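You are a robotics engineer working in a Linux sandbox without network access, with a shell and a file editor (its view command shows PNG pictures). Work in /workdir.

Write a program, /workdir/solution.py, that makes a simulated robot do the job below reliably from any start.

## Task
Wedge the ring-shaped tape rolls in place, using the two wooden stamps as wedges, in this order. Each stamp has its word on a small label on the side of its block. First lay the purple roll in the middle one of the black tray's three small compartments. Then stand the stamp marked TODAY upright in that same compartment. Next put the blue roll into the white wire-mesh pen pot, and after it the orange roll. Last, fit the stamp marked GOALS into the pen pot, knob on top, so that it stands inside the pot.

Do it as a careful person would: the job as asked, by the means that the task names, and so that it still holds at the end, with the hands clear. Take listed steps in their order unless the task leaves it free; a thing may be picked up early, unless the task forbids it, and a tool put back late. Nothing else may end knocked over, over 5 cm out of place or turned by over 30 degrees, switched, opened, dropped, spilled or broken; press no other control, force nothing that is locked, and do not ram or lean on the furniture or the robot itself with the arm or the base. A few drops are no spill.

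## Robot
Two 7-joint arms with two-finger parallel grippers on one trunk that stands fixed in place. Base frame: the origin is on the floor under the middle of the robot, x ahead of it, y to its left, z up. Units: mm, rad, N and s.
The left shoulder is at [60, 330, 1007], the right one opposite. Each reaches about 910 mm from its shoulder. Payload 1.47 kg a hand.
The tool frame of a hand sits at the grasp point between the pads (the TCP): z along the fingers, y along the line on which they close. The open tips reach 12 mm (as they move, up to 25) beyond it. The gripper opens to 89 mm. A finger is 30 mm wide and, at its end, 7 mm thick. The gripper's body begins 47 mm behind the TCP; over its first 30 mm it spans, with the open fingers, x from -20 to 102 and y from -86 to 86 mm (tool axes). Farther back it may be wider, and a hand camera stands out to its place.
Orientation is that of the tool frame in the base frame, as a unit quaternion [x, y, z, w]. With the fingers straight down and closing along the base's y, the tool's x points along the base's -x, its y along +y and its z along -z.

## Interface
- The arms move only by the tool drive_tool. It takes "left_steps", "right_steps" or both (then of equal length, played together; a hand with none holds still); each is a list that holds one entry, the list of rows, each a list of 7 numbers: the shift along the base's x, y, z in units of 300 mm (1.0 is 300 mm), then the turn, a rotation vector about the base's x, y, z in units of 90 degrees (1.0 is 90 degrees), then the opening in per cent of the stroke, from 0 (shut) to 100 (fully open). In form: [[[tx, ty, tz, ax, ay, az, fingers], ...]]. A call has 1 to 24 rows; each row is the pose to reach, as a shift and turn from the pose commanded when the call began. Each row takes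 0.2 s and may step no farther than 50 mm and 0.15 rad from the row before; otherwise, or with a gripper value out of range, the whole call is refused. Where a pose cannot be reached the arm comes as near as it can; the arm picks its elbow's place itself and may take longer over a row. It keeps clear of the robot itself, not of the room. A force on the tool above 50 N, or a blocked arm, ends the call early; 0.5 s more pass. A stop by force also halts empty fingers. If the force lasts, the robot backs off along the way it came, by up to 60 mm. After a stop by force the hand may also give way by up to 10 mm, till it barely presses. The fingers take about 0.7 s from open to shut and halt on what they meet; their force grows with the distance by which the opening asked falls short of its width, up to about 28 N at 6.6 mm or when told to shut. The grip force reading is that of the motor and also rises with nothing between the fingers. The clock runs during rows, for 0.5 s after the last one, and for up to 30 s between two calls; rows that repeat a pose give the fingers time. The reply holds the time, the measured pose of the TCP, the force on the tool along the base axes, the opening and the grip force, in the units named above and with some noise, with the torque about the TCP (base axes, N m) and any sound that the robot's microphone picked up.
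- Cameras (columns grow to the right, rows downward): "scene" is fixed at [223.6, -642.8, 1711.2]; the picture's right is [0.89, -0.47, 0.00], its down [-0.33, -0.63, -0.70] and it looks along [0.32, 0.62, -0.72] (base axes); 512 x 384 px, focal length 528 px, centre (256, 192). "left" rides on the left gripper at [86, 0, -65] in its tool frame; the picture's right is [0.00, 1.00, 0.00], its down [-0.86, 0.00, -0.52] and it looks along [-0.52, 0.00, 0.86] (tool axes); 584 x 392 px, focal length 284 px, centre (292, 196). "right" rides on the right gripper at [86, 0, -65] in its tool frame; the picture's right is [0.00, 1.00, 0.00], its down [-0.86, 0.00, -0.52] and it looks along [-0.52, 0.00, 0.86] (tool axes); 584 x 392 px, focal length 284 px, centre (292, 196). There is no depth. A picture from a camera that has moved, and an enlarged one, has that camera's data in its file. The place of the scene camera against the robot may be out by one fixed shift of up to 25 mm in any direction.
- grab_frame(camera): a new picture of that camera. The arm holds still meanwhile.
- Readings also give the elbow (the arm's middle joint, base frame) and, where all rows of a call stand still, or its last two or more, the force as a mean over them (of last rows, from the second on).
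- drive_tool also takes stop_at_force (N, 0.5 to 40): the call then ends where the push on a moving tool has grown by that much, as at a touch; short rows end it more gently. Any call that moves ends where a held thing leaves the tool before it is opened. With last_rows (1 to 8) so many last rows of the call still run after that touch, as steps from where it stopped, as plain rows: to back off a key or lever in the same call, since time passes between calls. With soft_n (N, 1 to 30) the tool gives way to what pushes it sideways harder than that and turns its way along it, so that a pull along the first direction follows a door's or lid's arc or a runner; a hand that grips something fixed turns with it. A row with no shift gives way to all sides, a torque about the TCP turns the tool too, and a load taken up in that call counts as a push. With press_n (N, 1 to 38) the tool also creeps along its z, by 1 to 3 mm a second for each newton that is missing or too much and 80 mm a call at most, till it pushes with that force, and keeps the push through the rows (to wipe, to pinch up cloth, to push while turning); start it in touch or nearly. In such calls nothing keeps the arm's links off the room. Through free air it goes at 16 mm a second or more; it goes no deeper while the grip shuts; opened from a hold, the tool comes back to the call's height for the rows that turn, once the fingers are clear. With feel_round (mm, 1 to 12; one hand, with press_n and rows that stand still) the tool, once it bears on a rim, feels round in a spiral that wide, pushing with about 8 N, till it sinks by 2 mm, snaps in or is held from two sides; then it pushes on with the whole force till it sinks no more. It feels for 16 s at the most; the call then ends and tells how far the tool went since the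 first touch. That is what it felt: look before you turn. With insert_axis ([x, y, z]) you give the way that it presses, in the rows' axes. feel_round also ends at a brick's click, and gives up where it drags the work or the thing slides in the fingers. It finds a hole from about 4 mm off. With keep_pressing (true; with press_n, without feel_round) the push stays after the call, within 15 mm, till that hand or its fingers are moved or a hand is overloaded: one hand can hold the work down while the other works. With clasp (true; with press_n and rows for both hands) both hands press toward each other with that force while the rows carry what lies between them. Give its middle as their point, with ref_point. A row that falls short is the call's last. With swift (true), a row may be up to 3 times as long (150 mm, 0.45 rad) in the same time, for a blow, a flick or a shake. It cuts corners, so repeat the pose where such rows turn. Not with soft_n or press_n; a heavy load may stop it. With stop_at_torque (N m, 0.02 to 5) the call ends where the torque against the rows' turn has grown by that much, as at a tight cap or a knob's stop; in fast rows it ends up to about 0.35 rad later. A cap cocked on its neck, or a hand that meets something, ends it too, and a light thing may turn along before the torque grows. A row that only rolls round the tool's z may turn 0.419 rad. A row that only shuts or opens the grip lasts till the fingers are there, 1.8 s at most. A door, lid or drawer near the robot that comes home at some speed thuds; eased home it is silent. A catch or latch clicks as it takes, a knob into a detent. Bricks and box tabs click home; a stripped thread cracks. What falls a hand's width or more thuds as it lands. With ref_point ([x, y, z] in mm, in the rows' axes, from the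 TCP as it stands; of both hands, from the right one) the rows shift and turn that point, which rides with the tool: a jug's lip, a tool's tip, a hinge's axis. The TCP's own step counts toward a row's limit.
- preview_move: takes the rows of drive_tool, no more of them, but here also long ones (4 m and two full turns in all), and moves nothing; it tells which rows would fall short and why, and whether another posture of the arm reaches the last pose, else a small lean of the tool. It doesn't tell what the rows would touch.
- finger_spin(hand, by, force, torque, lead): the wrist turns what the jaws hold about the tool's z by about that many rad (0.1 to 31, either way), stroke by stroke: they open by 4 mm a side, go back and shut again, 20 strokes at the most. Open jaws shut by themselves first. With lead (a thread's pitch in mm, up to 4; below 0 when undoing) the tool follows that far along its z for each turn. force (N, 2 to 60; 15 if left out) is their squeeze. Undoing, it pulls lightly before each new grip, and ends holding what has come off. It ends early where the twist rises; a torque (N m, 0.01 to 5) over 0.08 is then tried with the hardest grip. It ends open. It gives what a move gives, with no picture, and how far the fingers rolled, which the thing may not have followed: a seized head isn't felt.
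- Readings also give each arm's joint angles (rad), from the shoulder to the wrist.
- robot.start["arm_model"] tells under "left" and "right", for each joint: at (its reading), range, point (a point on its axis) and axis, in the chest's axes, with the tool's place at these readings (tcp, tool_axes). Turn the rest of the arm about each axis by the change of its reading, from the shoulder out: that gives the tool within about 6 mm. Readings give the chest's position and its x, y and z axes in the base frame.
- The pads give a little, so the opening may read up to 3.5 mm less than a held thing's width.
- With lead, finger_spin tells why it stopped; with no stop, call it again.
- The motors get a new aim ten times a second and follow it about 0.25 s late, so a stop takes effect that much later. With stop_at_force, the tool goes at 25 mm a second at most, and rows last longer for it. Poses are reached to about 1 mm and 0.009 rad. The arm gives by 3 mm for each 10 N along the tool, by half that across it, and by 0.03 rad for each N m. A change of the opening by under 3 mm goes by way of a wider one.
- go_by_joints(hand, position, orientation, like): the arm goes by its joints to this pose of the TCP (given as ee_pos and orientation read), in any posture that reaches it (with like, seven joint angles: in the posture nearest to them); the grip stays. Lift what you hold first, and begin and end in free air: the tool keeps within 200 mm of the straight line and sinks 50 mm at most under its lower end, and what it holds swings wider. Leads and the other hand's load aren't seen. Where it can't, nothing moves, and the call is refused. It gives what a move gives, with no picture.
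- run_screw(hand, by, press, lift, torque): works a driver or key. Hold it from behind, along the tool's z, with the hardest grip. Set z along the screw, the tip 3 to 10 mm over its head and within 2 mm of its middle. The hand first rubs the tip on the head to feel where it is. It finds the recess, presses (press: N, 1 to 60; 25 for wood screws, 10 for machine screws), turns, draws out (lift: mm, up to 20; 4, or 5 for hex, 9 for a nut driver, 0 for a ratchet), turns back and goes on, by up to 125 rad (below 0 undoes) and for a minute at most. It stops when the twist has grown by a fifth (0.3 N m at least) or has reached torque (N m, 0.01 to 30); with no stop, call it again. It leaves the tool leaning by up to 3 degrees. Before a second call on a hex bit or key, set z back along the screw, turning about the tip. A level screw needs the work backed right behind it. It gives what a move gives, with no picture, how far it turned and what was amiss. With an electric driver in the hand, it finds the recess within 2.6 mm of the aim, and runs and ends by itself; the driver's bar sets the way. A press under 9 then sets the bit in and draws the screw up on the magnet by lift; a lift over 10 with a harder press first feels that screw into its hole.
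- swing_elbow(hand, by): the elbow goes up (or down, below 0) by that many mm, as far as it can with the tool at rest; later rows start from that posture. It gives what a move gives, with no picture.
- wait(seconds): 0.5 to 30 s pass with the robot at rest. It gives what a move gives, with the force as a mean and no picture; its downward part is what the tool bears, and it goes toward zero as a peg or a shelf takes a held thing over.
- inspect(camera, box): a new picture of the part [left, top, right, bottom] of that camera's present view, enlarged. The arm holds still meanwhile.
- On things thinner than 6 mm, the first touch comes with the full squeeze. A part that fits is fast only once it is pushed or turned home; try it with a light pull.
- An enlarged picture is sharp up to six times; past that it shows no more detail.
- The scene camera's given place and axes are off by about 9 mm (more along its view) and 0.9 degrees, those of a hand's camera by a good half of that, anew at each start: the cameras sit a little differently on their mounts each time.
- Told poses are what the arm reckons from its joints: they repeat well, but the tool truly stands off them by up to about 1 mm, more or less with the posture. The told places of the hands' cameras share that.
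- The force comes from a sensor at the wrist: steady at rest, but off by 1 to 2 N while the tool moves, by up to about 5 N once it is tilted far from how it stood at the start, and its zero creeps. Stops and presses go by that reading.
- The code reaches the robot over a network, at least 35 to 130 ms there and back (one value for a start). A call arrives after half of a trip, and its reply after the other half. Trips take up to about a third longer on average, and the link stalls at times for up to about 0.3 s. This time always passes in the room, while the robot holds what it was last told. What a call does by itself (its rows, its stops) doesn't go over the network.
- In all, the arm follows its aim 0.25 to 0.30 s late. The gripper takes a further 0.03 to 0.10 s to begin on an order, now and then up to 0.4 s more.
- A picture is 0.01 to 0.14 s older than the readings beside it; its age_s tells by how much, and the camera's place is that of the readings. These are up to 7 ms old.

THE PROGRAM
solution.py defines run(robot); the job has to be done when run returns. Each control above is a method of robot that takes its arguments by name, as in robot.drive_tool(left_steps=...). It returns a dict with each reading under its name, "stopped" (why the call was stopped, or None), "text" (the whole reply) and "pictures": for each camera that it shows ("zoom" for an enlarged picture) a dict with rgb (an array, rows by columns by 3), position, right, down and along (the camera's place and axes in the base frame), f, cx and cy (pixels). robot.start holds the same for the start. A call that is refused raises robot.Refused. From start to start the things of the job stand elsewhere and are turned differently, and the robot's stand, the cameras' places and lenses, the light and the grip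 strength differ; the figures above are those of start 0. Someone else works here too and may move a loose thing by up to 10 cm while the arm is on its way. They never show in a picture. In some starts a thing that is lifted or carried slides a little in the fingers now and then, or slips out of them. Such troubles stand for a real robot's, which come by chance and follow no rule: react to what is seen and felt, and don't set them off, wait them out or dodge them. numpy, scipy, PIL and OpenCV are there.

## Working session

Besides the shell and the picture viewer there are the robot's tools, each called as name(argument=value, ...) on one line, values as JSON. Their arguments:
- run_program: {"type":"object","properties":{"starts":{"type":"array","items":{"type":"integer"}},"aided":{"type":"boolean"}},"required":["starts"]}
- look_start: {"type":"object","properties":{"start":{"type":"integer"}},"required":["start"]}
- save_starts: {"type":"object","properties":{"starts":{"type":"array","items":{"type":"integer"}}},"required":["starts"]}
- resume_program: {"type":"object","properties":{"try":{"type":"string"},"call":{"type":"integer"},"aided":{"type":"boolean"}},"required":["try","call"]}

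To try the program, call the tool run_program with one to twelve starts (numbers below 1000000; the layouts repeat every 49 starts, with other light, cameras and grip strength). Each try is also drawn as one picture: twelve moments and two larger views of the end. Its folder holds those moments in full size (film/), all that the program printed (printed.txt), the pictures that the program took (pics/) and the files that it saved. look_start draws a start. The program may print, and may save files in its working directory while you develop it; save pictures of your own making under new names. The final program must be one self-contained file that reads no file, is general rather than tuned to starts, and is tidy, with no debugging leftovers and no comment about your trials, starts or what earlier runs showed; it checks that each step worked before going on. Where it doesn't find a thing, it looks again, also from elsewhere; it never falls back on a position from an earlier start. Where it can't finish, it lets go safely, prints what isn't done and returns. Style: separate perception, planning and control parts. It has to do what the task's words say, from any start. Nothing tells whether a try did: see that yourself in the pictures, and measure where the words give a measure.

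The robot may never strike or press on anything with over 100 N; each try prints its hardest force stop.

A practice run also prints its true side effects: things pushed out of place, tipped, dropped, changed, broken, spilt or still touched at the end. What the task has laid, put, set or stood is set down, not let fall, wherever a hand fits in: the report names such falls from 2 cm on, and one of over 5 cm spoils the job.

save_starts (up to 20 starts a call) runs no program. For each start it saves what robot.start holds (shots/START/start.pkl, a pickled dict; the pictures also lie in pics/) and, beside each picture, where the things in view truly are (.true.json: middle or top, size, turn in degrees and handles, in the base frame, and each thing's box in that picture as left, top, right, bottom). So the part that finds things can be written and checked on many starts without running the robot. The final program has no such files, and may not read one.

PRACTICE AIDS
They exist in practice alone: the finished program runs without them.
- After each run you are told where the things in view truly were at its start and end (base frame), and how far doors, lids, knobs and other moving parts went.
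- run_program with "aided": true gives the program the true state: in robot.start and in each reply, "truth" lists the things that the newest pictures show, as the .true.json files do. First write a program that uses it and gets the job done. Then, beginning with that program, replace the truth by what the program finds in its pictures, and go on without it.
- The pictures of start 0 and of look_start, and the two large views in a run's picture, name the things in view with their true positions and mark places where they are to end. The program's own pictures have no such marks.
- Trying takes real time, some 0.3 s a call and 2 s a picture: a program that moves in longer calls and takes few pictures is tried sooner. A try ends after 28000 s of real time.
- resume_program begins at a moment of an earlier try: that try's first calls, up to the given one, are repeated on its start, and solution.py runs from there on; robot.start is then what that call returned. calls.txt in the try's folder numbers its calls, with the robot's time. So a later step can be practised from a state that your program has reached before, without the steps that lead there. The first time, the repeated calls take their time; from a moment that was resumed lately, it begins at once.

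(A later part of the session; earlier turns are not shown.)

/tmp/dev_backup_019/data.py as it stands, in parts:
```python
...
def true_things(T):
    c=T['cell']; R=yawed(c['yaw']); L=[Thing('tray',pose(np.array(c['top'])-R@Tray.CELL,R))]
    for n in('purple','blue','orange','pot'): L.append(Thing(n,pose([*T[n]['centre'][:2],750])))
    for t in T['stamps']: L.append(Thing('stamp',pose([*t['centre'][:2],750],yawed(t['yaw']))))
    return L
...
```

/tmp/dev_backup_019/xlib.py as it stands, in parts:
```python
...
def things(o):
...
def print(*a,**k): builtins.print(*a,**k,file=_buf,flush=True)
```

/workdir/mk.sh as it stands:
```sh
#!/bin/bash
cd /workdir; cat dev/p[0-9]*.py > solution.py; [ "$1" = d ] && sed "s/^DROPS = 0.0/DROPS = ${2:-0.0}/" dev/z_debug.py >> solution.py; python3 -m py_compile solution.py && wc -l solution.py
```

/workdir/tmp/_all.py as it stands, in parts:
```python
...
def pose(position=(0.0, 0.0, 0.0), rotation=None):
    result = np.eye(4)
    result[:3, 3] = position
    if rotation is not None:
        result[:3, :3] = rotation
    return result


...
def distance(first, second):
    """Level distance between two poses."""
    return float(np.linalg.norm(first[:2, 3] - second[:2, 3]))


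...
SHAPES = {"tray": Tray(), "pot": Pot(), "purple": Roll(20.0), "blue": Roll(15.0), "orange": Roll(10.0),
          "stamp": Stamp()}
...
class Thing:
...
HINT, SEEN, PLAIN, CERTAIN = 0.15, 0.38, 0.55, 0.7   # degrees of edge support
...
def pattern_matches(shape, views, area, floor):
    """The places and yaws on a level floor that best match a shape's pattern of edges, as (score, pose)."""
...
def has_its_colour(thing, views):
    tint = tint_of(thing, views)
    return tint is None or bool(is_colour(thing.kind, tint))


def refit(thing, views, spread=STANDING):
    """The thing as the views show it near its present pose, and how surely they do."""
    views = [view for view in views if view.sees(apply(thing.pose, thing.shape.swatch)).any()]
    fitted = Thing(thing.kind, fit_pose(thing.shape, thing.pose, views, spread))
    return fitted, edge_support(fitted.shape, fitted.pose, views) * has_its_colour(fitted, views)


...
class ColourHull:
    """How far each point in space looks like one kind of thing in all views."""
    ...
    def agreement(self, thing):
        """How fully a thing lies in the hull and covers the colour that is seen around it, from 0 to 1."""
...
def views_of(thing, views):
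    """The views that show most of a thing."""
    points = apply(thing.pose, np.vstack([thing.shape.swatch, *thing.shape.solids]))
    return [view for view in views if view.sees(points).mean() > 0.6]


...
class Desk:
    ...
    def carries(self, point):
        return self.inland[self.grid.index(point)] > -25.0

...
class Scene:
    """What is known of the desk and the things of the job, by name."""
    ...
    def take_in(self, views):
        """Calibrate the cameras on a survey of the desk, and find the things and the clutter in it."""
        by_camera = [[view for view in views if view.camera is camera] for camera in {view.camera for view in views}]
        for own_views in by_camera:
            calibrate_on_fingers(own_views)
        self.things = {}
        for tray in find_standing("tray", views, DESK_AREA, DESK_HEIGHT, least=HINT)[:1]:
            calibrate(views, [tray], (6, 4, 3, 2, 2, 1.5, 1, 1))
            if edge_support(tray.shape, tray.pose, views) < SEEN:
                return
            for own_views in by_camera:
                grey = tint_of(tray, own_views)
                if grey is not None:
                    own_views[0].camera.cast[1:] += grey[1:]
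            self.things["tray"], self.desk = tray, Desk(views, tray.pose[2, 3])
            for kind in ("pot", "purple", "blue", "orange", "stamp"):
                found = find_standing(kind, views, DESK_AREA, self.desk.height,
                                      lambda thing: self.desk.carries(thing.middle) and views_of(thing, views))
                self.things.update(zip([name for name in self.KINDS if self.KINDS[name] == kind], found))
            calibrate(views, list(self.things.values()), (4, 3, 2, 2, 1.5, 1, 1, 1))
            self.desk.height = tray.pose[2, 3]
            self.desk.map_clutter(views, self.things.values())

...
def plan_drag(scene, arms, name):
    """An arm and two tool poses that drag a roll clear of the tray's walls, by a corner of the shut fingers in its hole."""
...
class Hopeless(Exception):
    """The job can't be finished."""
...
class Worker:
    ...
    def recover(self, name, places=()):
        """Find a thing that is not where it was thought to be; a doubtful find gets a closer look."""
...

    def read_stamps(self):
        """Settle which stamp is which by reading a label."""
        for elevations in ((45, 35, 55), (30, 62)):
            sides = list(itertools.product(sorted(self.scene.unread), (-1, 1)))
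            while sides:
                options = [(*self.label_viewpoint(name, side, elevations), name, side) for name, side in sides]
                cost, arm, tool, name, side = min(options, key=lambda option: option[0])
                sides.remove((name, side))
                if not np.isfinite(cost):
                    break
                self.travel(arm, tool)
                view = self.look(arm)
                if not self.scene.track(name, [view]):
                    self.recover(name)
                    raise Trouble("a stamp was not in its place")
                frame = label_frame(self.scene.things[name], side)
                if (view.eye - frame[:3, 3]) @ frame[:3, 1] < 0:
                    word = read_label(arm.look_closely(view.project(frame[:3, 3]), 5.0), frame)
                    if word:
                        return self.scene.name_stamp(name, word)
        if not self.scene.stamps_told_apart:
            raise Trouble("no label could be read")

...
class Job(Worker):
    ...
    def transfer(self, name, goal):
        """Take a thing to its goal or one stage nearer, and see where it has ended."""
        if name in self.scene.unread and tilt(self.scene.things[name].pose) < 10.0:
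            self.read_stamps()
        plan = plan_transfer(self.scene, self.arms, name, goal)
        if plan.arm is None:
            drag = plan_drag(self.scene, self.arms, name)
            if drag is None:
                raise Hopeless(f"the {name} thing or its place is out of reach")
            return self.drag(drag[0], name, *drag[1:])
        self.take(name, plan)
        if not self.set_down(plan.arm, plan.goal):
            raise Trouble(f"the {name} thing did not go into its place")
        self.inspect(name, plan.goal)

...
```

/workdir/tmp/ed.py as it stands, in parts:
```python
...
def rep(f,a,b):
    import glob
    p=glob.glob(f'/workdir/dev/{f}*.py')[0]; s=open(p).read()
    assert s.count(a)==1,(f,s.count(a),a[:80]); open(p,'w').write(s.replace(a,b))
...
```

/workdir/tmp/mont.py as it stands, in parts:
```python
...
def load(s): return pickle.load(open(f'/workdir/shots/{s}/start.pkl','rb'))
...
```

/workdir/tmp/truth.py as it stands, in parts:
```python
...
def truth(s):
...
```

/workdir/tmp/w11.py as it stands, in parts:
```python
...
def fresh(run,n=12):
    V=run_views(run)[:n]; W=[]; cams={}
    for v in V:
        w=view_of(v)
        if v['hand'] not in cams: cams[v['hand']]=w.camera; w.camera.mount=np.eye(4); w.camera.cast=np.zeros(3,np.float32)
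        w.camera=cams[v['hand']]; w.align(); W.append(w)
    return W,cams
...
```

```bash
cd /workdir && cut -c1-230 runs/021_start28/log.txt | grep -v "VIEW" | tail -75
```

```text
   7.0 c2     . go_by r   [269.6 -469.5 1079.6 y-30 l0 r0] w 88.8 F [0.1, -0.1, 0.1] q -0.6 -0.8 -0.0 2.4 -0.0 1.6 -0.1  
   9.0 c3     . go_by r   [449.4 -449.6 1040.0 y0 l30 r0] w 88.8 F [-0.3, -0.2, -0.1] q -0.4 -0.6 0.0 2.6 0.3 0.7 -0.5  
  11.6 c5     . go_by r   [699.1 -400.9 1080.2 y0 l40 r-0] w 88.8 F [-0.2, 0.3, 0.0] q -0.2 0.1 0.1 1.9 0.2 0.5 -0.3  
  13.2 c7     . go_by r   [698.7 -60.1 1080.2 y20 l40 r0] w 88.8 F [0.1, 0.2, 0.2] q 0.4 0.3 0.0 1.7 -0.1 0.5 0.1  
  14.9 c9     . go_by r   [468.4 -60.4 1040.0 y20 l30 r0] w 88.8 F [-0.5, 0.4, 0.3] q 0.6 -0.3 0.0 2.3 -0.2 0.6 0.4  
  17.9 c11    . go_by r   [499.6 -101.2 1039.6 y100 l5 r0] w 88.8 F [0.0, 0.1, 0.2] q 0.6 0.0 -0.1 1.8 0.1 1.3 -1.3  
  23.0 c13    . go_by r   [519.8 -329.6 1039.7 y-90 l5 r0] w 88.8 F [0.0, -0.1, 0.2] q 0.0 -0.1 -0.0 1.9 -0.1 1.3 1.6  
  25.9 c15    . go_by r   [269.7 -470.2 1079.9 y-30 l0 r-0] w 88.8 F [-0.2, 0.0, 0.2] q -0.6 -0.8 -0.0 2.4 -0.0 1.6 -0.1  
  27.7 c16    . go_by l   [450.0 450.0 1039.5 y0 l30 r0] w 88.8 F [0.3, 0.1, 0.5] q -0.4 -0.6 0.0 2.6 0.3 0.7 -0.5  
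  29.5 c18    . go_by l   [700.5 399.4 1079.4 y-0 l40 r0] w 88.8 F [0.4, -0.1, 0.1] q -0.2 0.1 0.1 1.9 0.2 0.5 -0.2  
  31.2 c20    . go_by l   [700.3 59.7 1080.0 y-20 l40 r0] w 88.8 F [0.5, 0.1, 0.4] q 0.4 0.3 0.0 1.7 -0.1 0.5 0.1  
  33.0 c22    . go_by l   [469.8 59.9 1040.1 y-20 l30 r0] w 88.8 F [0.2, -0.1, 0.4] q 0.6 -0.3 0.0 2.3 -0.2 0.6 0.4  
  35.9 c24    . go_by l   [500.0 100.1 1039.6 y-100 l5 r-0] w 88.8 F [0.1, -0.1, 0.3] q 0.5 0.0 -0.1 1.8 0.1 1.3 -1.3  
  40.3 c26    . go_by l   [520.3 330.0 1040.2 y90 l5 r0] w 88.8 F [0.2, 0.1, 0.2] q 0.3 -0.1 -0.2 1.9 -0.1 1.3 1.6  
  43.2 c28    . go_by l   [269.8 469.9 1080.4 y30 l0 r0] w 88.8 F [0.4, -0.1, 0.1] q -0.6 -0.8 -0.0 2.4 -0.0 1.6 -0.1  
  43.2 c28    = take_in (V,V,V,..12) -> None 
            tray [424.1 106.9 750.1 y138.1 t0.0]
            pot [673.9 194.9 750.1 y-0.0 t0.0]
            purple [470.0 -135.8 750.1 y0.0 t0.0]
            blue [301.1 356.6 750.1 y-0.0 t0.0]
            orange [277.9 482.4 750.1 y0.0 t0.0]
            TODAY [310.6 -498.1 750.1 y81.4 t0.0]
            GOALS [1080.5 512.1 750.1 y-0.3 t0.0] cpu 16.1
  43.2 c28  > do_step purple RollInCell
  43.2 c28    = plan_transfer S (left,right) purple RollInCell -> T(4.6 right w42+15 [470.0 -135.8 779.9 y60 l-0 r-0] RollInCell)  cpu 3.9
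  43.2 c28    > take purple T(4.6 right w42+15 [470.0 -135.8 779.9 y60 l-0 r-0] RollInCell)
  68.9 c29      . drive r 23  [406.9 -216.9 884.2 y39 l0 r1] w 56.7 F [0.0, 0.0, 0.0] q -0.0 -0.2 0.3 2.5 0.1 0.8 -0.5  
  71.3 c30      . drive r 9  [470.2 -136.0 825.1 y60 l-0 r-0] w 56.7 F [0.0, 0.0, 0.1] q 0.0 0.2 0.4 2.3 -0.1 0.7 -0.5  
  71.3 c31      = track purple (V) -> True [469.8 -135.8 750.1 y-0.0 t0.0] s0.86 ERR [-0.2  0.2  0.1] 
  74.2 c32      . drive r 10 f [470.4 -136.3 779.6 y60 l-0 r-0] w 56.7 F [0.0, -0.1, 0.0] q 0.1 0.3 0.4 2.3 -0.2 0.6 -0.5  
  75.6 c33      . drive r 2  [470.4 -136.1 779.7 y60 l-0 r-0] w 41.6 F [0.0, -0.4, -0.1] q 0.1 0.3 0.4 2.3 -0.2 0.6 -0.5  
  77.1 c34      . drive r 4  [469.7 -136.2 804.7 y60 l-0 r-0] w 41.6 F [-0.1, -0.1, -0.3] q 0.1 0.2 0.4 2.3 -0.1 0.6 -0.5  
  77.1 c35      = fit_held purple[469.6 -136.2 775.1 y59.8 t0.1] V -> ([469.6 -136.2 775.1 y59.8 t0.1],0.69) s0.69 d[0. 0. 0. 0. 0. 0.] ERR [-0.4 -0.2  0.1] 
  77.1 c35    > line_up right RollInCell
  81.2 c36      . drive r 14  [484.7 151.8 826.6 y108 l-0 r0] w 41.6 F [0.0, -0.1, -0.2] q 0.5 0.8 0.5 1.4 -0.4 1.1 -0.8  
  81.2 c37      = fit_held purple[484.9 151.8 797.0 y108.1 t0.4] V -> ([484.9 151.8 797.0 y108.1 t0.4],0.79) s0.79 d[0. 0. 0. 0. 0. 0.] ERR [-0.2  0.8  0. ] 
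  81.2 c37      = track tray (V) -> True [423.8 107.0 750.1 y137.7 t0.0] s0.83 ERR [0.3 0.5 0.1] yaw -0.3 
  81.2 c37    < line_up  -> [485.1 150.7 754.1 y107.7 t0.0]  
  81.2 c37    > lower right RollInCell [485.1 150.7 754.1 y107.7 t0.0]
  82.6 c38      . drive r 2 f [485.0 150.6 820.1 y108 l0 r-0] w 41.6 F [-0.1, -0.1, -0.3] q 0.5 0.8 0.5 1.4 -0.4 1.1 -0.8  
  83.6 c39      . drive r 1 f [485.4 150.7 817.8 y108 l-0 r0] w 41.6 F [0.1, 0.0, -0.2] q 0.5 0.8 0.5 1.4 -0.4 1.0 -0.8  
  85.9 c40      . drive r 8 f [485.8 151.1 788.4 y107 l0 r-0] w 41.6 F [0.3, -0.3, -0.4] q 0.5 0.9 0.5 1.4 -0.5 1.0 -0.8  
  87.9 c41      . drive r 7 f [485.4 150.6 783.6 y107 l-0 r0] w 41.6 F [-0.1, -0.1, 0.4] q 0.5 0.9 0.5 1.4 -0.5 1.0 -0.8 STOP stopped in row 7 (right hand): the force on the tool changed by as much as was asked; the  
  89.2 c42      . drive r 3 f [485.8 151.4 783.8 y108 l-1 r0] w 41.6 F [-0.2, -0.1, 0.3] q 0.5 0.9 0.5 1.4 -0.5 1.0 -0.8 STOP stopped in row 3 (right hand): the force on the tool changed by as much as was asked; the  
  89.2 c42    < lower  -> True  
  89.2 c42    > let_go right
  90.5 c43      . drive r 2  [484.7 151.0 783.7 y108 l-1 r0] w 45.6 F [-0.1, -0.2, -0.1] q 0.5 0.9 0.5 1.4 -0.5 1.0 -0.8  
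  93.0 c44      . drive r 9  [485.0 151.0 833.4 y108 l-1 r0] w 45.6 F [-0.1, 0.0, 0.1] q 0.5 0.8 0.5 1.4 -0.4 1.1 -0.8  
  93.0 c44    > inspect purple RollInCell
  96.8 c45      . drive r 13  [447.4 92.2 933.6 y79 l20 r-0] w 88.8 F [-0.1, 0.3, 0.2] q 0.1 0.2 0.7 2.0 0.1 0.6 -0.6  
  96.8 c46      = track tray (V) -> True [423.6 106.8 750.1 y137.8 t0.0] s0.86 ERR [-0.   0.3  0.1] yaw -0.2 
  96.8 c46      = track purple (V) [30.  30.   3.   0.1  0.1  0.5] -> True [485.6 150.5 753.7 y108.1 t0.5] s0.89 ERR [-0.4 -0.6 -0.3] 
  96.8 c46  > do_step TODAY StampInCell
  96.8 c46    > read_stamps 
 103.0 c47      . drive r 23  [397.7 -303.0 889.1 y50 l4 r-0] w 88.8 F [0.1, 0.0, 0.0] q -0.3 -0.4 0.3 2.7 0.2 0.8 -1.0  
 107.7 c48      . drive r 20  [380.2 -564.9 853.3 y27 l-10 r0] w 88.8 F [-0.3, 0.0, -0.6] q -0.7 -0.0 0.1 2.4 -0.2 0.9 -0.9  
 107.7 c49      = track TODAY (V) -> True [312.0 -499.2 750.1 y80.8 t0.0] s0.76 ERR [-0.  -0.2  0.1] yaw -0.2 
 107.7 c50      = read_label V [327.0 -501.7 759.6 y80.8 t0.0] -> None [24.9 32.7] 
 114.0 c51      . drive r 23  [166.7 -468.7 908.6 y-119 l-10 r0] w 88.8 F [0.0, 0.4, 0.4] q -1.2 -1.1 0.1 3.0 0.2 1.4 0.9  
 115.1 c52      . drive r 2  [159.1 -462.3 909.5 y-125 l-10 r0] w 88.8 F [0.2, 0.1, 0.0] q -1.2 -1.1 0.1 3.0 0.2 1.4 0.9  
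 115.1 c53      = track TODAY (V) -> True [311.8 -499.3 750.1 y80.5 t0.0] s0.74 ERR [-0.2 -0.3  0.1] yaw -0.5 
 115.1 c54      = read_label V [296.8 -496.8 759.6 y-99.5 t0.0] -> GOALS [46.  71.9] 
 115.1 c54    = plan_transfer S (left,right) TODAY StampInCell -> T(inf None None None)  cpu 3.1
 115.1 c54    !! Hopeless the TODAY thing or its place is out of reach
 115.1 c54  > finish 
 123.9 c55    . drive r 23  [242.1 -473.9 1061.3 y-52 l-3 r0] w 88.8 F [-0.1, -0.1, 0.0] q -0.8 -0.8 0.1 2.4 0.0 1.6 0.2  
 125.9 c56    . drive r 7  [270.4 -470.0 1079.4 y-30 l0 r-0] w 88.8 F [-0.1, 0.0, -0.1] q -0.6 -0.8 0.0 2.4 0.0 1.6 -0.1  
 125.9 c56  END ['stand the TODAY stamp in that compartment', 'put the blue roll into the pen pot', 'put the orange roll into the pen pot', 'fit the GOALS stamp into the pen pot'] 
            tray [423.6 106.8 750.1 y137.8 t0.0]
            pot [673.9 194.9 750.1 y-0.0 t0.0]
            purple [485.6 150.5 754.1 y108.1 t0.0]
            blue [301.1 356.6 750.1 y-0.0 t0.0]
            orange [277.9 482.4 750.1 y0.0 t0.0]
            TODAY [1080.5 512.1 750.1 y-0.3 t0.0]
            GOALS [311.8 -499.3 750.1 y80.5 t0.0] cpu 27.538312632
```

View /workdir/runs/021_start28/film.png

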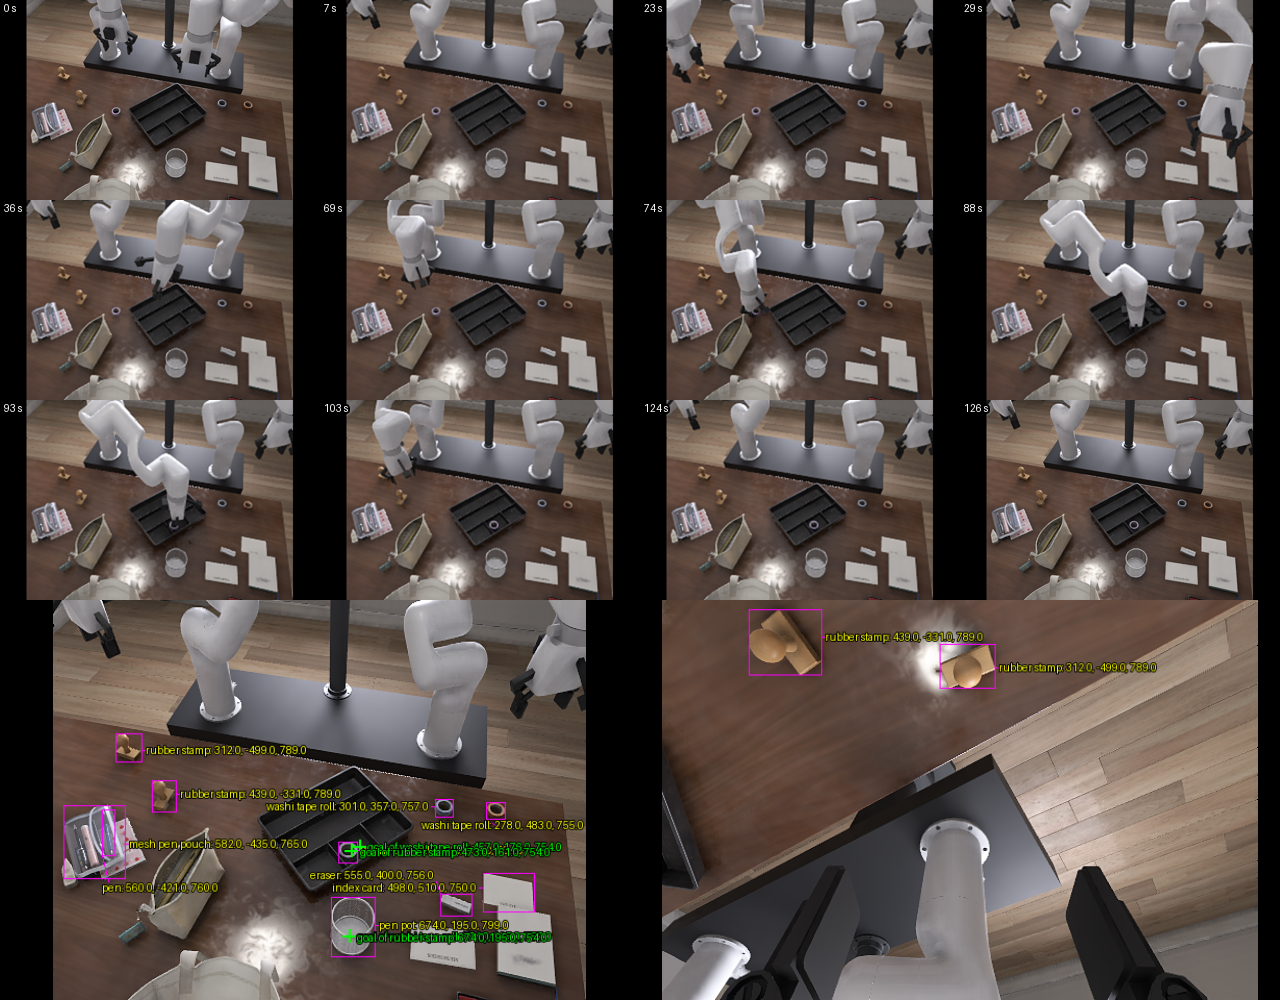

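```bash
cd /workdir && cat tmp/w15.py; cat tmp/w11.py | head -30; cat dev/data.py
```

```text
import sys; sys.path.insert(0,'/workdir/dev'); sys.path.insert(0,'/workdir/tmp')
from data import *
from w11 import fresh
run=sys.argv[1]; W,cams=fresh(run,int(sys.argv[2]))
S=Scene(); S.take_in(W); print(S.missing())
kind=sys.argv[3]; M=pattern_matches(SHAPES[kind],W,DESK_AREA,750.); n=0
for i,(sc,fr) in enumerate(M):
    g=Thing(kind,fr); near=np.linalg.norm(fr[:2,3]-np.array(sys.argv[4:6],float))<25
    ok=S.desk.carries(g.middle) and has_its_colour(g,W)
    if (ok and n<10) or near:
        n+=ok; t,s=refit(g,W); print(i,'NEAR' if near else '',round(float(sc),2),fr[:2,3],round(heading(fr[:,0])),ok,tint_of(g,W),t.pose[:2,3],round(heading(t.pose[:,0])),round(s,2),S.desk.inland[S.desk.grid.index(g.middle)])
th=Thing(kind,pose((*map(float,sys.argv[4:6]),750),yawed(float(sys.argv[6])))); print('true',refit(th,W)[1],tint_of(th,W))
V=[w for w in W if w.sees(th.middle[None])[0]]
show([draw(w,[(th.shape,th.pose)],2,(th.middle,300,260)) for w in V[:12]],None,6,300,260)
import sys; sys.path.insert(0,'/workdir/dev'); sys.path.insert(0,'/workdir/tmp')
from data import *
def fresh(run,n=12):
    V=run_views(run)[:n]; W=[]; cams={}
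    for v in V:
        w=view_of(v)
        if v['hand'] not in cams: cams[v['hand']]=w.camera; w.camera.mount=np.eye(4); w.camera.cast=np.zeros(3,np.float32)
        w.camera=cams[v['hand']]; w.align(); W.append(w)
    return W,cams
RUNS=[p.split('/')[-2] for p in sorted(glob.glob('/workdir/runs/01[389]*/views.pkl'))]
if __name__=='__main__':
  for run in RUNS:
    W,cams=fresh(run); out=[]; last=run_views(run)
    for h,c in cams.items():
        w=[x for x in W if x.camera is c]; t0=time.time()
        calibrate(w, [], (12, 12, 9, 7, 5, 4, 3, 2, 1.5, 1, 1))
        fin=[v['mount'] for v in last[12:] if v['hand']==h]
        out.append('%s s%.2f %s fin %s %.1fs'%(h[0],np.mean([edge_support(Fingers(x.opening),x.tool,[x]) for x in w]),(twist_between(np.eye(4),c.mount)*[1,1,1,57,57,57]).round(1),(twist_between(np.eye(4),fin[-1])*[1,1,1,57,57,57]).round(1) if fin else '',time.time()-t0))
    print(run,*out,sep=' | ')
import pickle,glob,sys,time,os
sys.path.insert(0,'/workdir/tmp')
import truth as _t, sheet as _s
sheet=_s.sheet; pic_of=_s.pic_of; truth=_t.truth
def load_parts(g,parts=None):
    src=''.join(open(p).read() for p in sorted(glob.glob('/workdir/dev/p[0-9]*.py')))
    open('/workdir/tmp/_all.py','w').write(src)
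    exec(compile(src,'/workdir/tmp/_all.py','exec'),g)
load_parts(globals())
SV=[0,3,4,6,11,13,25,28,31,35,36,39]
def tool_of(o,h): return pose(o[h+'_ee_pos'],Rotation.from_quat(o[h+'_orientation']).as_matrix())
def survey_views(s,calib=False):
    S=pickle.load(open(f'/workdir/runs/007_start{s}/shots.pkl','rb')); st=S['start']
    C={h:Camera(st['pictures'][h],tool_of(st,h)) for h in HANDS}
    V={h:[View(S[f'{h}{i}']['pictures'][h],C[h],tool_of(S[f'{h}{i}pose'],h),88.9) for i in range(6)] for h in HANDS}
    return V,_t.truth(s)
class Dummy:
    def __init__(s,start): s.start=start
def show(ims,names=None,cols=3,W=584,H=392): sheet(ims,names or ['']*len(ims),'/workdir/tmp/v.png',cols,W,H)
def unlog(c): return np.clip(np.exp(c)-12,0,255).astype(np.uint8)
np.set_printoptions(precision=2,suppress=True,linewidth=170)
def true_things(T):
    c=T['cell']; R=yawed(c['yaw']); L=[Thing('tray',pose(np.array(c['top'])-R@Tray.CELL,R))]
    for n in('purple','blue','orange','pot'): L.append(Thing(n,pose([*T[n]['centre'][:2],750])))
    for t in T['stamps']: L.append(Thing('stamp',pose([*t['centre'][:2],750],yawed(t['yaw']))))
    return L
def draw(view,models,k=1,crop=None,gamma=0.7):
    im=(255*(np.clip(view.colour-12,0,255)/255.)**gamma).astype(np.uint8); im=cv2.resize(im,None,fx=k,fy=k,interpolation=cv2.INTER_CUBIC)
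    for shape,fr in models:
        r=shape.edges(apply(inverse(fr),view.eye)); p=view.project(apply(fr,r[:,:3])); ok=view.unblocked(p)
        for q,o in zip(p,ok):
            if abs(q).max()<3000: cv2.circle(im,tuple(np.round(((q+0.5)*k-0.5)*16).astype(int).tolist()),12,(0,255,0) if o or isinstance(shape,Fingers) else (255,0,0),-1,cv2.LINE_AA,4)
    if crop is not None:
        c=view.project(crop[0])*k; w,h=crop[1:]; x=int(np.clip(c[0]-w/2,0,max(0,im.shape[1]-w))); y=int(np.clip(c[1]-h/2,0,max(0,im.shape[0]-h))); im=im[y:y+h,x:x+w]
    return im
def run_views(run):
    p=glob.glob(f'/workdir/runs/{run}/views.pkl')[0]; D=pickle.load(open(p,'rb')); return D['views']
def view_of(v):
    cam=Camera.__new__(Camera); cam.seat,cam.mount,cam.cast=v['seat'],v['mount'],v['cast']; cam.size=np.array([584,392])
    pic=dict(v['pic']); pic['rgb']=cv2.imdecode(pic['png'],1); return View(pic,cam,v['tool'],v['opening'])
def kind_of(n): return Scene.KINDS[n]
```

```bash
cd /workdir/tmp && python3 w15.py 021_start28 12 stamp 439 -331 179
```

```text
[]
1  0.7 [1078.  512.] 0 True [4.53 0.61 0.65] [1080.63  512.14] 0 0.5 5.0
8  0.54 [ 312. -498.] 82 True [4.82 0.26 0.39] [ 310.59 -498.08] 81 0.76 110.0
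9 NEAR 0.53 [ 438. -330.] 0 True [4.84 0.29 0.4 ] [ 437.76 -330.5 ] -1 0.54 240.0
34  0.41 [ 294. -510.] 165 True [4.94 0.24 0.28] [ 292.98 -509.15] 166 0.21 95.0
54  0.37 [ 344. -500.] 82 True [4.38 0.25 0.35] [ 346.42 -499.85] 83 0.0 145.0
69  0.34 [774. 654.] 0 True [4.67 0.15 0.18] [774.6  652.67] 1 0.21 -5.0
70  0.34 [ 822. -516.] 98 True [4.94 0.33 0.35] [ 823.41 -516.7 ] 96 0.21 265.0
84  0.32 [618. 656.] 0 True [4.74 0.16 0.18] [618.87 661.23] 0 0.26 -5.0
95  0.31 [554. 656.] 0 True [4.81 0.15 0.19] [554.36 661.2 ] 0 0.32 -5.0
110  0.3 [476. 656.] 0 True [4.69 0.15 0.18] [477.52 661.31] 0 0.34 -5.0
true 0.5345056778267181 [4.83 0.28 0.4 ]
```

View /workdir/tmp/v.png

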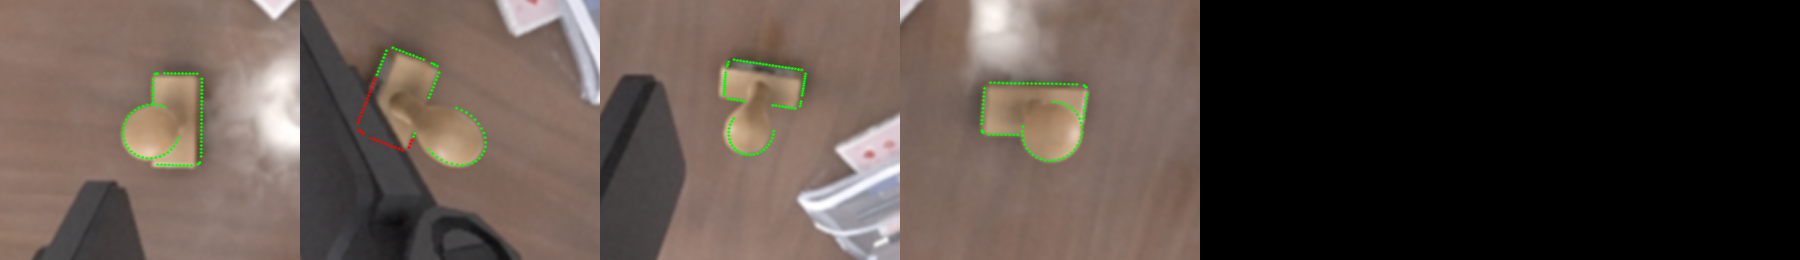

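```bash
cd /workdir/tmp && cat > w18.py <<'EOF'
import sys; sys.path.insert(0,'/workdir/dev'); sys.path.insert(0,'/workdir/tmp')
import data
from data import *
from w11 import fresh
runs={}
for p in sorted(glob.glob('/workdir/runs/0[12]*/views.pkl')):
    r=p.split('/')[-2]
    if int(r[:3])>=13 and 'explore' in open(p[:-9]+'log.txt').readline(): runs.setdefault(int(r.split('start')[1]),[]).append(r)
items=[(s,r[-1]) for s,r in sorted(runs.items())]
orig=data.find_standing
def spy(kind,views,area,floor,allowed=lambda t:True,least=SEEN):
    shape=SHAPES[kind]; out=[]
    g=((sc,Thing(kind,fr)) for sc,fr in pattern_matches(shape,views,area,floor))
    for k,(sc,gu) in enumerate(itertools.islice(((sc,gu) for sc,gu in g if allowed(gu) and has_its_colour(gu,views)),6)):
        t,s=refit(gu,views); out.append((s,k,t,sc))
    LOG.append((kind,out)); return orig(kind,views,area,floor,allowed,least)
data.find_standing=spy
res=[]
for s,run in items[int(sys.argv[1])::2]:
    W,_=fresh(run)
    LOG=[]; S=Scene(); S.take_in(W); L=true_things(truth(s)); txt=[]
    for kind,out in LOG:
        if kind=='tray': continue
        hull=None if kind=='pot' else ColourHull(kind,W,S.desk,[])
        for a,k,t,sc in out:
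            ok=min(distance(t.pose,u.pose) for u in L if u.kind==kind)<8
            if a>0.3:
                res.append((s,kind,ok,a,float(sc),len(views_of(t,W)),refit(t,W)[1],hull.agreement(t) if hull else 1,t.pose[:2,3].round()))
pickle.dump(res,open('w18_%s.pkl'%sys.argv[1],'wb'))
EOF
(OMP_NUM_THREADS=1 timeout 570 python3 w18.py 0 & OMP_NUM_THREADS=1 timeout 570 python3 w18.py 1; wait); python3 - <<'EOF'
import pickle,numpy as np
R=pickle.load(open('w18_0.pkl','rb'))+pickle.load(open('w18_1.pkl','rb'))
for kind in ('pot','purple','blue','orange','stamp'):
    T=np.array([r[3:8] for r in R if r[1]==kind and r[2]])
    print(kind,len(T),'min',T.min(0).round(2),'p10',np.percentile(T,10,0).round(2),'views',np.bincount(T[:,2].astype(int)))
    for r in R:
        if r[1]==kind and not r[2] and r[3]>0.36: print('   F',r[0],np.round(r[3:8],2),r[8])
EOF
```

```text
pot 33 min [0.51 0.63 3.   0.56 1.  ] p10 [0.59 0.66 4.   0.59 1.  ] views [ 0  0  0  2 15  7  8  1]
   F 28 [0.39 0.36 1.   0.4  1.  ] [947. 581.]
   F 39 [0.43 0.49 1.   0.46 1.  ] [995. 531.]
purple 33 min [0.49 0.57 4.   0.49 0.49] p10 [0.69 0.8  5.   0.7  0.57] views [ 0  0  0  0  2  8 12 11]
blue 33 min [0.52 0.77 2.   0.52 0.44] p10 [0.68 0.78 4.2  0.69 0.52] views [ 0  0  1  1  2  2 11 12  4]
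orange 33 min [0.58 0.73 1.   0.6  0.33] p10 [0.63 0.81 2.   0.64 0.46] views [ 0  1  5 10  9  4  3  1]
   F 6 [0.39 0.24 1.   0.38 0.11] [1036. -597.]
   F 15 [0.44 0.26 1.   0.44 0.11] [1037. -646.]
   F 32 [0.39 0.24 1.   0.39 0.06] [1079. -517.]
   F 32 [0.38 0.23 1.   0.37 0.05] [1032. -571.]
stamp 66 min [0.51 0.43 1.   0.51 0.37] p10 [0.65 0.51 1.   0.65 0.53] views [ 0  9  9 17 21  7  2  1]
   F 14 [0.37 0.41 1.   0.37 0.23] [ 398. -668.]
   F 16 [0.38 0.38 1.   0.39 0.2 ] [ 445. -678.]
   F 28 [0.5  0.71 1.   0.5  0.  ] [1081.  512.]
   F 30 [0.39 0.36 1.   0.39 0.07] [1070. -505.]
   F 39 [0.36 0.37 2.   0.36 0.1 ] [250. -95.]
   F 39 [0.43 0.35 1.   0.43 0.03] [ 250. -544.]
   F 17 [0.39 0.36 2.   0.39 0.28] [ 421. -586.]
```

```bash
cd /workdir/tmp && cat ed.py && cat > e40.py <<'EOF'
from ed import *
rep('p4','''                                      lambda thing: self.desk.carries(thing.middle) and views_of(thing, views))
''','''                                      lambda thing: self.desk.carries(thing.middle) and views_of(thing, views))
                if kind not in self.contents:
                    hull = ColourHull(kind, views, self.desk, ())
                    found = [thing for thing in found if hull.agreement(thing) > 0.25]
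''')
rep('p6','''        if plan.arm is None:
            drag = plan_drag(self.scene, self.arms, name)
            if drag is None:
                raise Hopeless(f"the {name} thing or its place is out of reach")
            return self.drag(drag[0], name, *drag[1:])
''','''        if plan.arm is None:
            drag = plan_drag(self.scene, self.arms, name)
            if drag:
                self.drag(drag[0], name, *drag[1:])
            elif not (self.is_found_elsewhere(name) or self.is_found_elsewhere(goal.container)):
                raise Hopeless(f"the {name} thing or its place is out of reach")
            return
''')
rep('p6','''    def read_stamps(self):''','''    def is_found_elsewhere(self, name):
        before = self.scene.things[name].middle
        self.recover(name)
        return np.linalg.norm(self.scene.things[name].middle - before) > 3.0

    def read_stamps(self):''')
EOF
python3 e40.py && cd .. && ./mk.sh d 0.6 && cd tmp && time python3 w15.py 021_start28 12 stamp 439 -331 179 | head -1
```

```text
import re,sys
def rep(f,a,b):
    import glob
    p=glob.glob(f'/workdir/dev/{f}*.py')[0]; s=open(p).read()
    assert s.count(a)==1,(f,s.count(a),a[:80]); open(p,'w').write(s.replace(a,b))
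def repdef(f,name,new):
    """replace a def/class (by its first line's start) up to the next line of the same or lower indent"""
    import glob
    p=glob.glob(f'/workdir/dev/{f}*.py')[0]; L=open(p).read().split('\n')
    I=[i for i,l in enumerate(L) if l.strip().startswith(name)]; assert len(I)==1,(f,name,len(I))
    i=I[0]; ind=len(L[i])-len(L[i].lstrip()); j=i+1
    while j<len(L) and (not L[j].strip() or len(L[j])-len(L[j].lstrip())>ind): j+=1
    while not L[j-1].strip(): j-=1
    new=new.strip('\n')
    if not new:
        while j<len(L)-1 and not L[j].strip(): j+=1
    L[i:j]=new.split('\n') if new else []; open(p,'w').write('\n'.join(L))
2308 solution.py
[]
real	0m18.545s
user	0m18.627s
sys	0m0.449s
```

run_program(starts=[28,18,26,27,33,37], aided=true)

```text
start 28: the program ran to its end; ended at 1195 s after 505 calls; force stops 0; side effects: stamp was dropped, not set down; rubber stamp was let fall 8 cm into its place; picture: runs/022_start28/film.png
truly, at the start (base frame, mm): washi tape roll middle [470.0, -136.0, 760.0], turned 67.0 degrees; tray top [473.0, 161.0, 754.0], turned 138.0 degrees; rubber stamp middle [439.0, -331.0, 789.0], turned 179.0 degrees; washi tape roll middle [301.0, 357.0, 757.0], turned 93.0 degrees; pen pot middle [674.0, 195.0, 799.0], turned -82.0 degrees; washi tape roll middle [278.0, 483.0, 755.0], turned -150.0 degrees; rubber stamp middle [312.0, -499.0, 789.0], turned -99.0 degrees; pen pot top [674.0, 195.0, 754.0], turned -82.0 degrees; drawer tray middle [424.0, 107.0, 767.0], turned 138.0 degrees; eraser middle [555.0, 400.0, 756.0], turned -102.0 degrees; sticker sheet middle [663.0, -180.0, 807.0], its own corners [[605.0, -173.0, 751.0], [720.0, -189.0, 751.0], [721.0, -185.0, 862.0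], [606.0, -170.0, 862.0]], 10% lying open; sticker sheet middle [663.0, -178.0, 805.0], its own corners [[602.0, -171.0, 751.0], [723.0, -187.0, 751.0], [724.0, -185.0, 859.0], [603.0, -169.0, 859.0]], 10% lying open; canvas zip pouch middle [671.0, -155.0, 808.0]; kraft card middle [666.0, -182.0, 807.0], its own corners [[622.0, -178.0, 751.0], [711.0, -189.0, 751.0], [711.0, -185.0, 863.0], [622.0, -174.0, 863.0]], 12% lying open; grey notebook cover middle [671.0, -162.0, 803.0], turned to -0.0 degrees (shut 0.0, open 180.0); grey notebook middle [670.0, -170.0, 802.0], turned 83.0 degrees
truly, at the end (base frame, mm): washi tape roll middle [487.0, 148.0, 764.0], turned -152.0 degrees; tray top [470.0, 164.0, 754.0], turned 138.0 degrees; rubber stamp middle [459.0, 172.0, 793.0], turned 48.0 degrees; washi tape roll middle [674.0, 193.0, 761.0], turned -2.0 degrees; pen pot middle [673.0, 196.0, 799.0], turned -80.0 degrees; washi tape roll middle [657.0, 215.0, 775.0], turned -136.0 degrees; rubber stamp middle [675.0, 195.0, 808.0], turned -120.0 degrees; pen pot top [673.0, 196.0, 754.0], turned -80.0 degrees; index card middle [498.0, 510.0, 750.0], its own corners [[461.0, 562.0, 750.0], [461.0, 457.0, 750.0], [535.0, 457.0, 750.0], [535.0, 562.0, 750.0]], 100% lying open; pen middle [560.0, -421.0, 760.0], turned -142.0 degrees; eraser middle [555.0, 400.0, 756.0], turned -102.0 degrees; mesh pen pouch middle [582.0, -435.0, 765.0]
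truly, parts that move: grey notebook cover turns from 0 (shut) to 180 (open) degrees: -0 at the start, -0 to -0 on the way, -0 at the end; pink sticker book cover turns from 0 (shut) to 180 (open) degrees: -0 at the start, -0 to -0 on the way, -0 at the end; zip pull turns from 0 (shut) to 25 (open) degrees: -5.5 at the start, -5.5 to -5.5 on the way, -5.5 at the end; key ring turns from 0 (shut) to 120 (open) degrees: -3.5 at the start, -3.5 to -3.5 on the way, -3.5 at the end; lobster clasp turns from 0 (shut) to 110 (open) degrees: -1.4 at the start, -1.4 to -1.4 on the way, -1.4 at the end; white memo book cover turns from 0 (shut) to 180 (open) degrees: -0 at the start, -0 to -0 on the way, -0 at the end; yellow notebook cover turns from 0 (shut) to 180 (open) degrees: 0 at the start, 0 to 0 on the way, 0 at the end; flowered planner strap turns from 0 (shut) to 90 (open) degrees: -0 at the start, -0 to -0 on the way, -0 at the end

start 18: the program ran to its end; ended at 486 s after 232 calls; force stops 0; side effects: none; picture: runs/022_start18/film.png
truly, at the start (base frame, mm): washi tape roll middle [557.0, -247.0, 760.0], turned 141.0 degrees; tray top [507.0, -30.0, 754.0], turned -90.0 degrees; rubber stamp middle [397.0, -249.0, 789.0], turned 62.0 degrees; washi tape roll middle [525.0, 309.0, 757.0], turned -178.0 degrees; pen pot middle [623.0, 257.0, 799.0], turned -82.0 degrees; washi tape roll middle [401.0, 342.0, 755.0], turned -42.0 degrees; rubber stamp middle [419.0, -431.0, 789.0], turned -117.0 degrees; pen pot top [623.0, 257.0, 754.0], turned -82.0 degrees; drawer tray middle [580.0, -30.0, 767.0], turned -90.0 degrees
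truly, at the end (base frame, mm): washi tape roll middle [506.0, -53.0, 764.0], turned 109.0 degrees; tray top [507.0, -29.0, 754.0], turned -90.0 degrees; rubber stamp middle [507.0, -17.0, 793.0], turned -180.0 degrees; washi tape roll middle [579.0, 230.0, 761.0], turned -38.0 degrees; pen pot middle [579.0, 231.0, 799.0], turned -80.0 degrees; washi tape roll middle [574.0, 234.0, 774.0], turned -175.0 degrees; rubber stamp middle [578.0, 230.0, 818.0], turned -60.0 degrees; pen pot top [579.0, 231.0, 754.0], turned -80.0 degrees
truly, parts that move: pink sticker book cover turns from 0 (shut) to 180 (open) degrees: -0 at the start, -0 to -0 on the way, -0 at the end; key ring turns from 0 (shut) to 120 (open) degrees: -3.5 at the start, -3.5 to -3.5 on the way, -3.5 at the end; zip pull turns from 0 (shut) to 25 (open) degrees: -5.5 at the start, -5.5 to -5.5 on the way, -5.5 at the end; lobster clasp turns from 0 (shut) to 110 (open) degrees: -1.4 at the start, -1.4 to -1.4 on the way, -1.4 at the end; grey notebook cover turns from 0 (shut) to 180 (open) degrees: -0 at the start, -0 to -0 on the way, -0 at the end; white memo book cover turns from 0 (shut) to 180 (open) degrees: -0 at the start, -0 to -0 on the way, -0 at the end; black sticker album cover turns from 0 (shut) to 180 (open) degrees: -0 at the start, -0 to -0 on the way, -0 at the end; yellow notebook cover turns from 0 (shut) to 180 (open) degrees: 0 at the start, 0 to 0 on the way, 0 at the end

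start 26: the program ran to its end; ended at 440 s after 213 calls; force stops 0; side effects: none; picture: runs/022_start26/film.png
truly, at the start (base frame, mm): washi tape roll middle [586.0, -293.0, 760.0], turned -103.0 degrees; tray top [572.0, -43.0, 754.0], turned -96.0 degrees; rubber stamp middle [656.0, -508.0, 789.0], turned -105.0 degrees; washi tape roll middle [433.0, 171.0, 757.0], turned -91.0 degrees; pen pot middle [652.0, 221.0, 799.0], turned 36.0 degrees; washi tape roll middle [494.0, 471.0, 755.0], turned -133.0 degrees; rubber stamp middle [463.0, -429.0, 789.0], turned -42.0 degrees; pen pot top [652.0, 221.0, 754.0], turned 36.0 degrees
truly, at the end (base frame, mm): washi tape roll middle [574.0, -19.0, 764.0], turned -176.0 degrees; tray top [572.0, -41.0, 754.0], turned -96.0 degrees; rubber stamp middle [570.0, -54.0, 793.0], turned -7.0 degrees; washi tape roll middle [651.0, 220.0, 761.0], turned -79.0 degrees; pen pot middle [652.0, 221.0, 799.0], turned 36.0 degrees; washi tape roll middle [651.0, 220.0, 774.0], turned -134.0 degrees; rubber stamp middle [651.0, 221.0, 818.0], turned 89.0 degrees; pen pot top [652.0, 221.0, 754.0], turned 36.0 degrees
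truly, parts that move: yellow notebook cover turns from 0 (shut) to 180 (open) degrees: 0 at the start, 0 to 0 on the way, 0 at the end; pink sticker book cover turns from 0 (shut) to 180 (open) degrees: -0 at the start, -0 to -0 on the way, -0 at the end; zip pull turns from 0 (shut) to 25 (open) degrees: -5.5 at the start, -5.5 to -5.5 on the way, -5.5 at the end; grey notebook cover turns from 0 (shut) to 180 (open) degrees: -0 at the start, -0 to -0 on the way, -0 at the end; key ring turns from 0 (shut) to 120 (open) degrees: -3.5 at the start, -3.5 to -3.5 on the way, -3.5 at the end; black sticker album cover turns from 0 (shut) to 180 (open) degrees: -0 at the start, -0 to -0 on the way, -0 at the end; white memo book cover turns from 0 (shut) to 180 (open) degrees: -0 at the start, -0 to -0 on the way, -0 at the end

start 27: the program ran to its end; ended at 869 s after 404 calls; force stops 0; side effects: none; picture: runs/022_start27/film.png
truly, at the start (base frame, mm): washi tape roll middle [646.0, -347.0, 760.0], turned 1.0 degrees; tray top [808.0, -77.0, 754.0], turned 81.0 degrees; rubber stamp middle [517.0, -253.0, 789.0], turned -86.0 degrees; washi tape roll middle [563.0, 216.0, 757.0], turned 179.0 degrees; pen pot middle [503.0, 81.0, 799.0], turned -21.0 degrees; washi tape roll middle [554.0, 438.0, 755.0], turned -144.0 degrees; rubber stamp middle [443.0, -270.0, 789.0], turned -131.0 degrees; pen pot top [503.0, 81.0, 754.0], turned -21.0 degrees
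truly, at the end (base frame, mm): washi tape roll middle [817.0, -103.0, 764.0], turned 64.0 degrees; tray top [808.0, -77.0, 754.0], turned 81.0 degrees; rubber stamp middle [809.0, -65.0, 793.0], turned 171.0 degrees; washi tape roll middle [504.0, 81.0, 761.0], turned 172.0 degrees; pen pot middle [503.0, 81.0, 799.0], turned -21.0 degrees; rubber stamp middle [504.0, 81.0, 818.0], turned 150.0 degrees
truly, parts that move: pink sticker book cover turns from 0 (shut) to 180 (open) degrees: -0 at the start, -0 to -0 on the way, -0 at the end; zip pull turns from 0 (shut) to 25 (open) degrees: -5.5 at the start, -5.5 to -5.5 on the way, -5.5 at the end; grey notebook cover turns from 0 (shut) to 180 (open) degrees: -0 at the start, -0 to -0 on the way, -0 at the end; key ring turns from 0 (shut) to 120 (open) degrees: -3.5 at the start, -3.5 to -3.5 on the way, -3.5 at the end; black sticker album cover turns from 0 (shut) to 180 (open) degrees: -0 at the start, -0 to -0 on the way, -0 at the end; white memo book cover turns from 0 (shut) to 180 (open) degrees: -0 at the start, -0 to -0 on the way, -0 at the end; yellow notebook cover turns from 0 (shut) to 180 (open) degrees: 0 at the start, 0 to 0 on the way, 0 at the end

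start 33: the program ran to its end; ended at 629 s after 301 calls; force stops 0; side effects: none; picture: runs/022_start33/film.png
truly, at the start (base frame, mm): washi tape roll middle [707.0, -227.0, 760.0], turned 73.0 degrees; tray top [676.0, 67.0, 754.0], turned 158.0 degrees; rubber stamp middle [557.0, -473.0, 789.0], turned -52.0 degrees; washi tape roll middle [536.0, 267.0, 757.0], turned 147.0 degrees; pen pot middle [639.0, 272.0, 799.0], turned 87.0 degrees; washi tape roll middle [609.0, 516.0, 755.0], turned -19.0 degrees; rubber stamp middle [719.0, -312.0, 789.0], turned 55.0 degrees; pen pot top [639.0, 272.0, 754.0], turned 87.0 degrees
truly, at the end (base frame, mm): washi tape roll middle [654.0, 77.0, 764.0], turned 34.0 degrees; tray top [676.0, 67.0, 754.0], turned 158.0 degrees; rubber stamp middle [688.0, 63.0, 793.0], turned -113.0 degrees; washi tape roll middle [649.0, 281.0, 761.0], turned 85.0 degrees; pen pot middle [635.0, 282.0, 799.0], turned 89.0 degrees; washi tape roll middle [645.0, 280.0, 774.0], turned 18.0 degrees; rubber stamp middle [634.0, 281.0, 818.0], turned 60.0 degrees
truly, parts that move: pink sticker book cover turns from 0 (shut) to 180 (open) degrees: -0 at the start, -0 to -0 on the way, -0 at the end; key ring turns from 0 (shut) to 120 (open) degrees: -3.5 at the start, -3.5 to -3.5 on the way, -3.5 at the end; zip pull turns from 0 (shut) to 25 (open) degrees: -5.5 at the start, -5.5 to -5.5 on the way, -5.5 at the end; white memo book cover turns from 0 (shut) to 180 (open) degrees: -0 at the start, -0 to -0 on the way, -0 at the end; yellow notebook cover turns from 0 (shut) to 180 (open) degrees: 0 at the start, 0 to 0 on the way, 0 at the end; grey notebook cover turns from 0 (shut) to 180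 (open) degrees: -0 at the start, -0 to -0 on the way, -0 at the end

start 37: the program ran to its end; ended at 674 s after 325 calls; force stops 0; side effects: none; picture: runs/022_start37/film.png
truly, at the start (base frame, mm): washi tape roll middle [699.0, -309.0, 760.0], turned 160.0 degrees; tray top [582.0, -67.0, 754.0], turned -104.0 degrees; rubber stamp middle [776.0, -401.0, 789.0], turned 103.0 degrees; washi tape roll middle [646.0, 289.0, 757.0], turned 140.0 degrees; pen pot middle [682.0, 162.0, 799.0], turned 90.0 degrees; washi tape roll middle [500.0, 385.0, 755.0], turned -100.0 degrees; rubber stamp middle [553.0, -507.0, 789.0], turned 51.0 degrees; pen pot top [682.0, 162.0, 754.0], turned 90.0 degrees
truly, at the end (base frame, mm): washi tape roll middle [575.0, -89.0, 764.0], turned -94.0 degrees; tray top [582.0, -67.0, 754.0], turned -104.0 degrees; rubber stamp middle [585.0, -55.0, 793.0], turned -14.0 degrees; washi tape roll middle [681.0, 161.0, 761.0], turned -100.0 degrees; pen pot middle [682.0, 162.0, 799.0], turned 90.0 degrees; washi tape roll middle [682.0, 162.0, 774.0], turned -102.0 degrees; rubber stamp middle [682.0, 162.0, 818.0], turned 164.0 degrees; pen pot top [682.0, 162.0, 754.0], turned 90.0 degrees
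truly, parts that move: yellow notebook cover turns from 0 (shut) to 180 (open) degrees: 0 at the start, 0 to 0 on the way, 0 at the end; grey notebook cover turns from 0 (shut) to 180 (open) degrees: -0 at the start, -0 to -0 on the way, -0 at the end; black sticker album cover turns from 0 (shut) to 180 (open) degrees: -0 at the start, -0 to -0 on the way, -0 at the end; white memo book cover turns from 0 (shut) to 180 (open) degrees: -0 at the start, -0 to -0 on the way, -0 at the end; pink sticker book cover turns from 0 (shut) to 180 (open) degrees: -0 at the start, -0 to -0 on the way, -0 at the end
```

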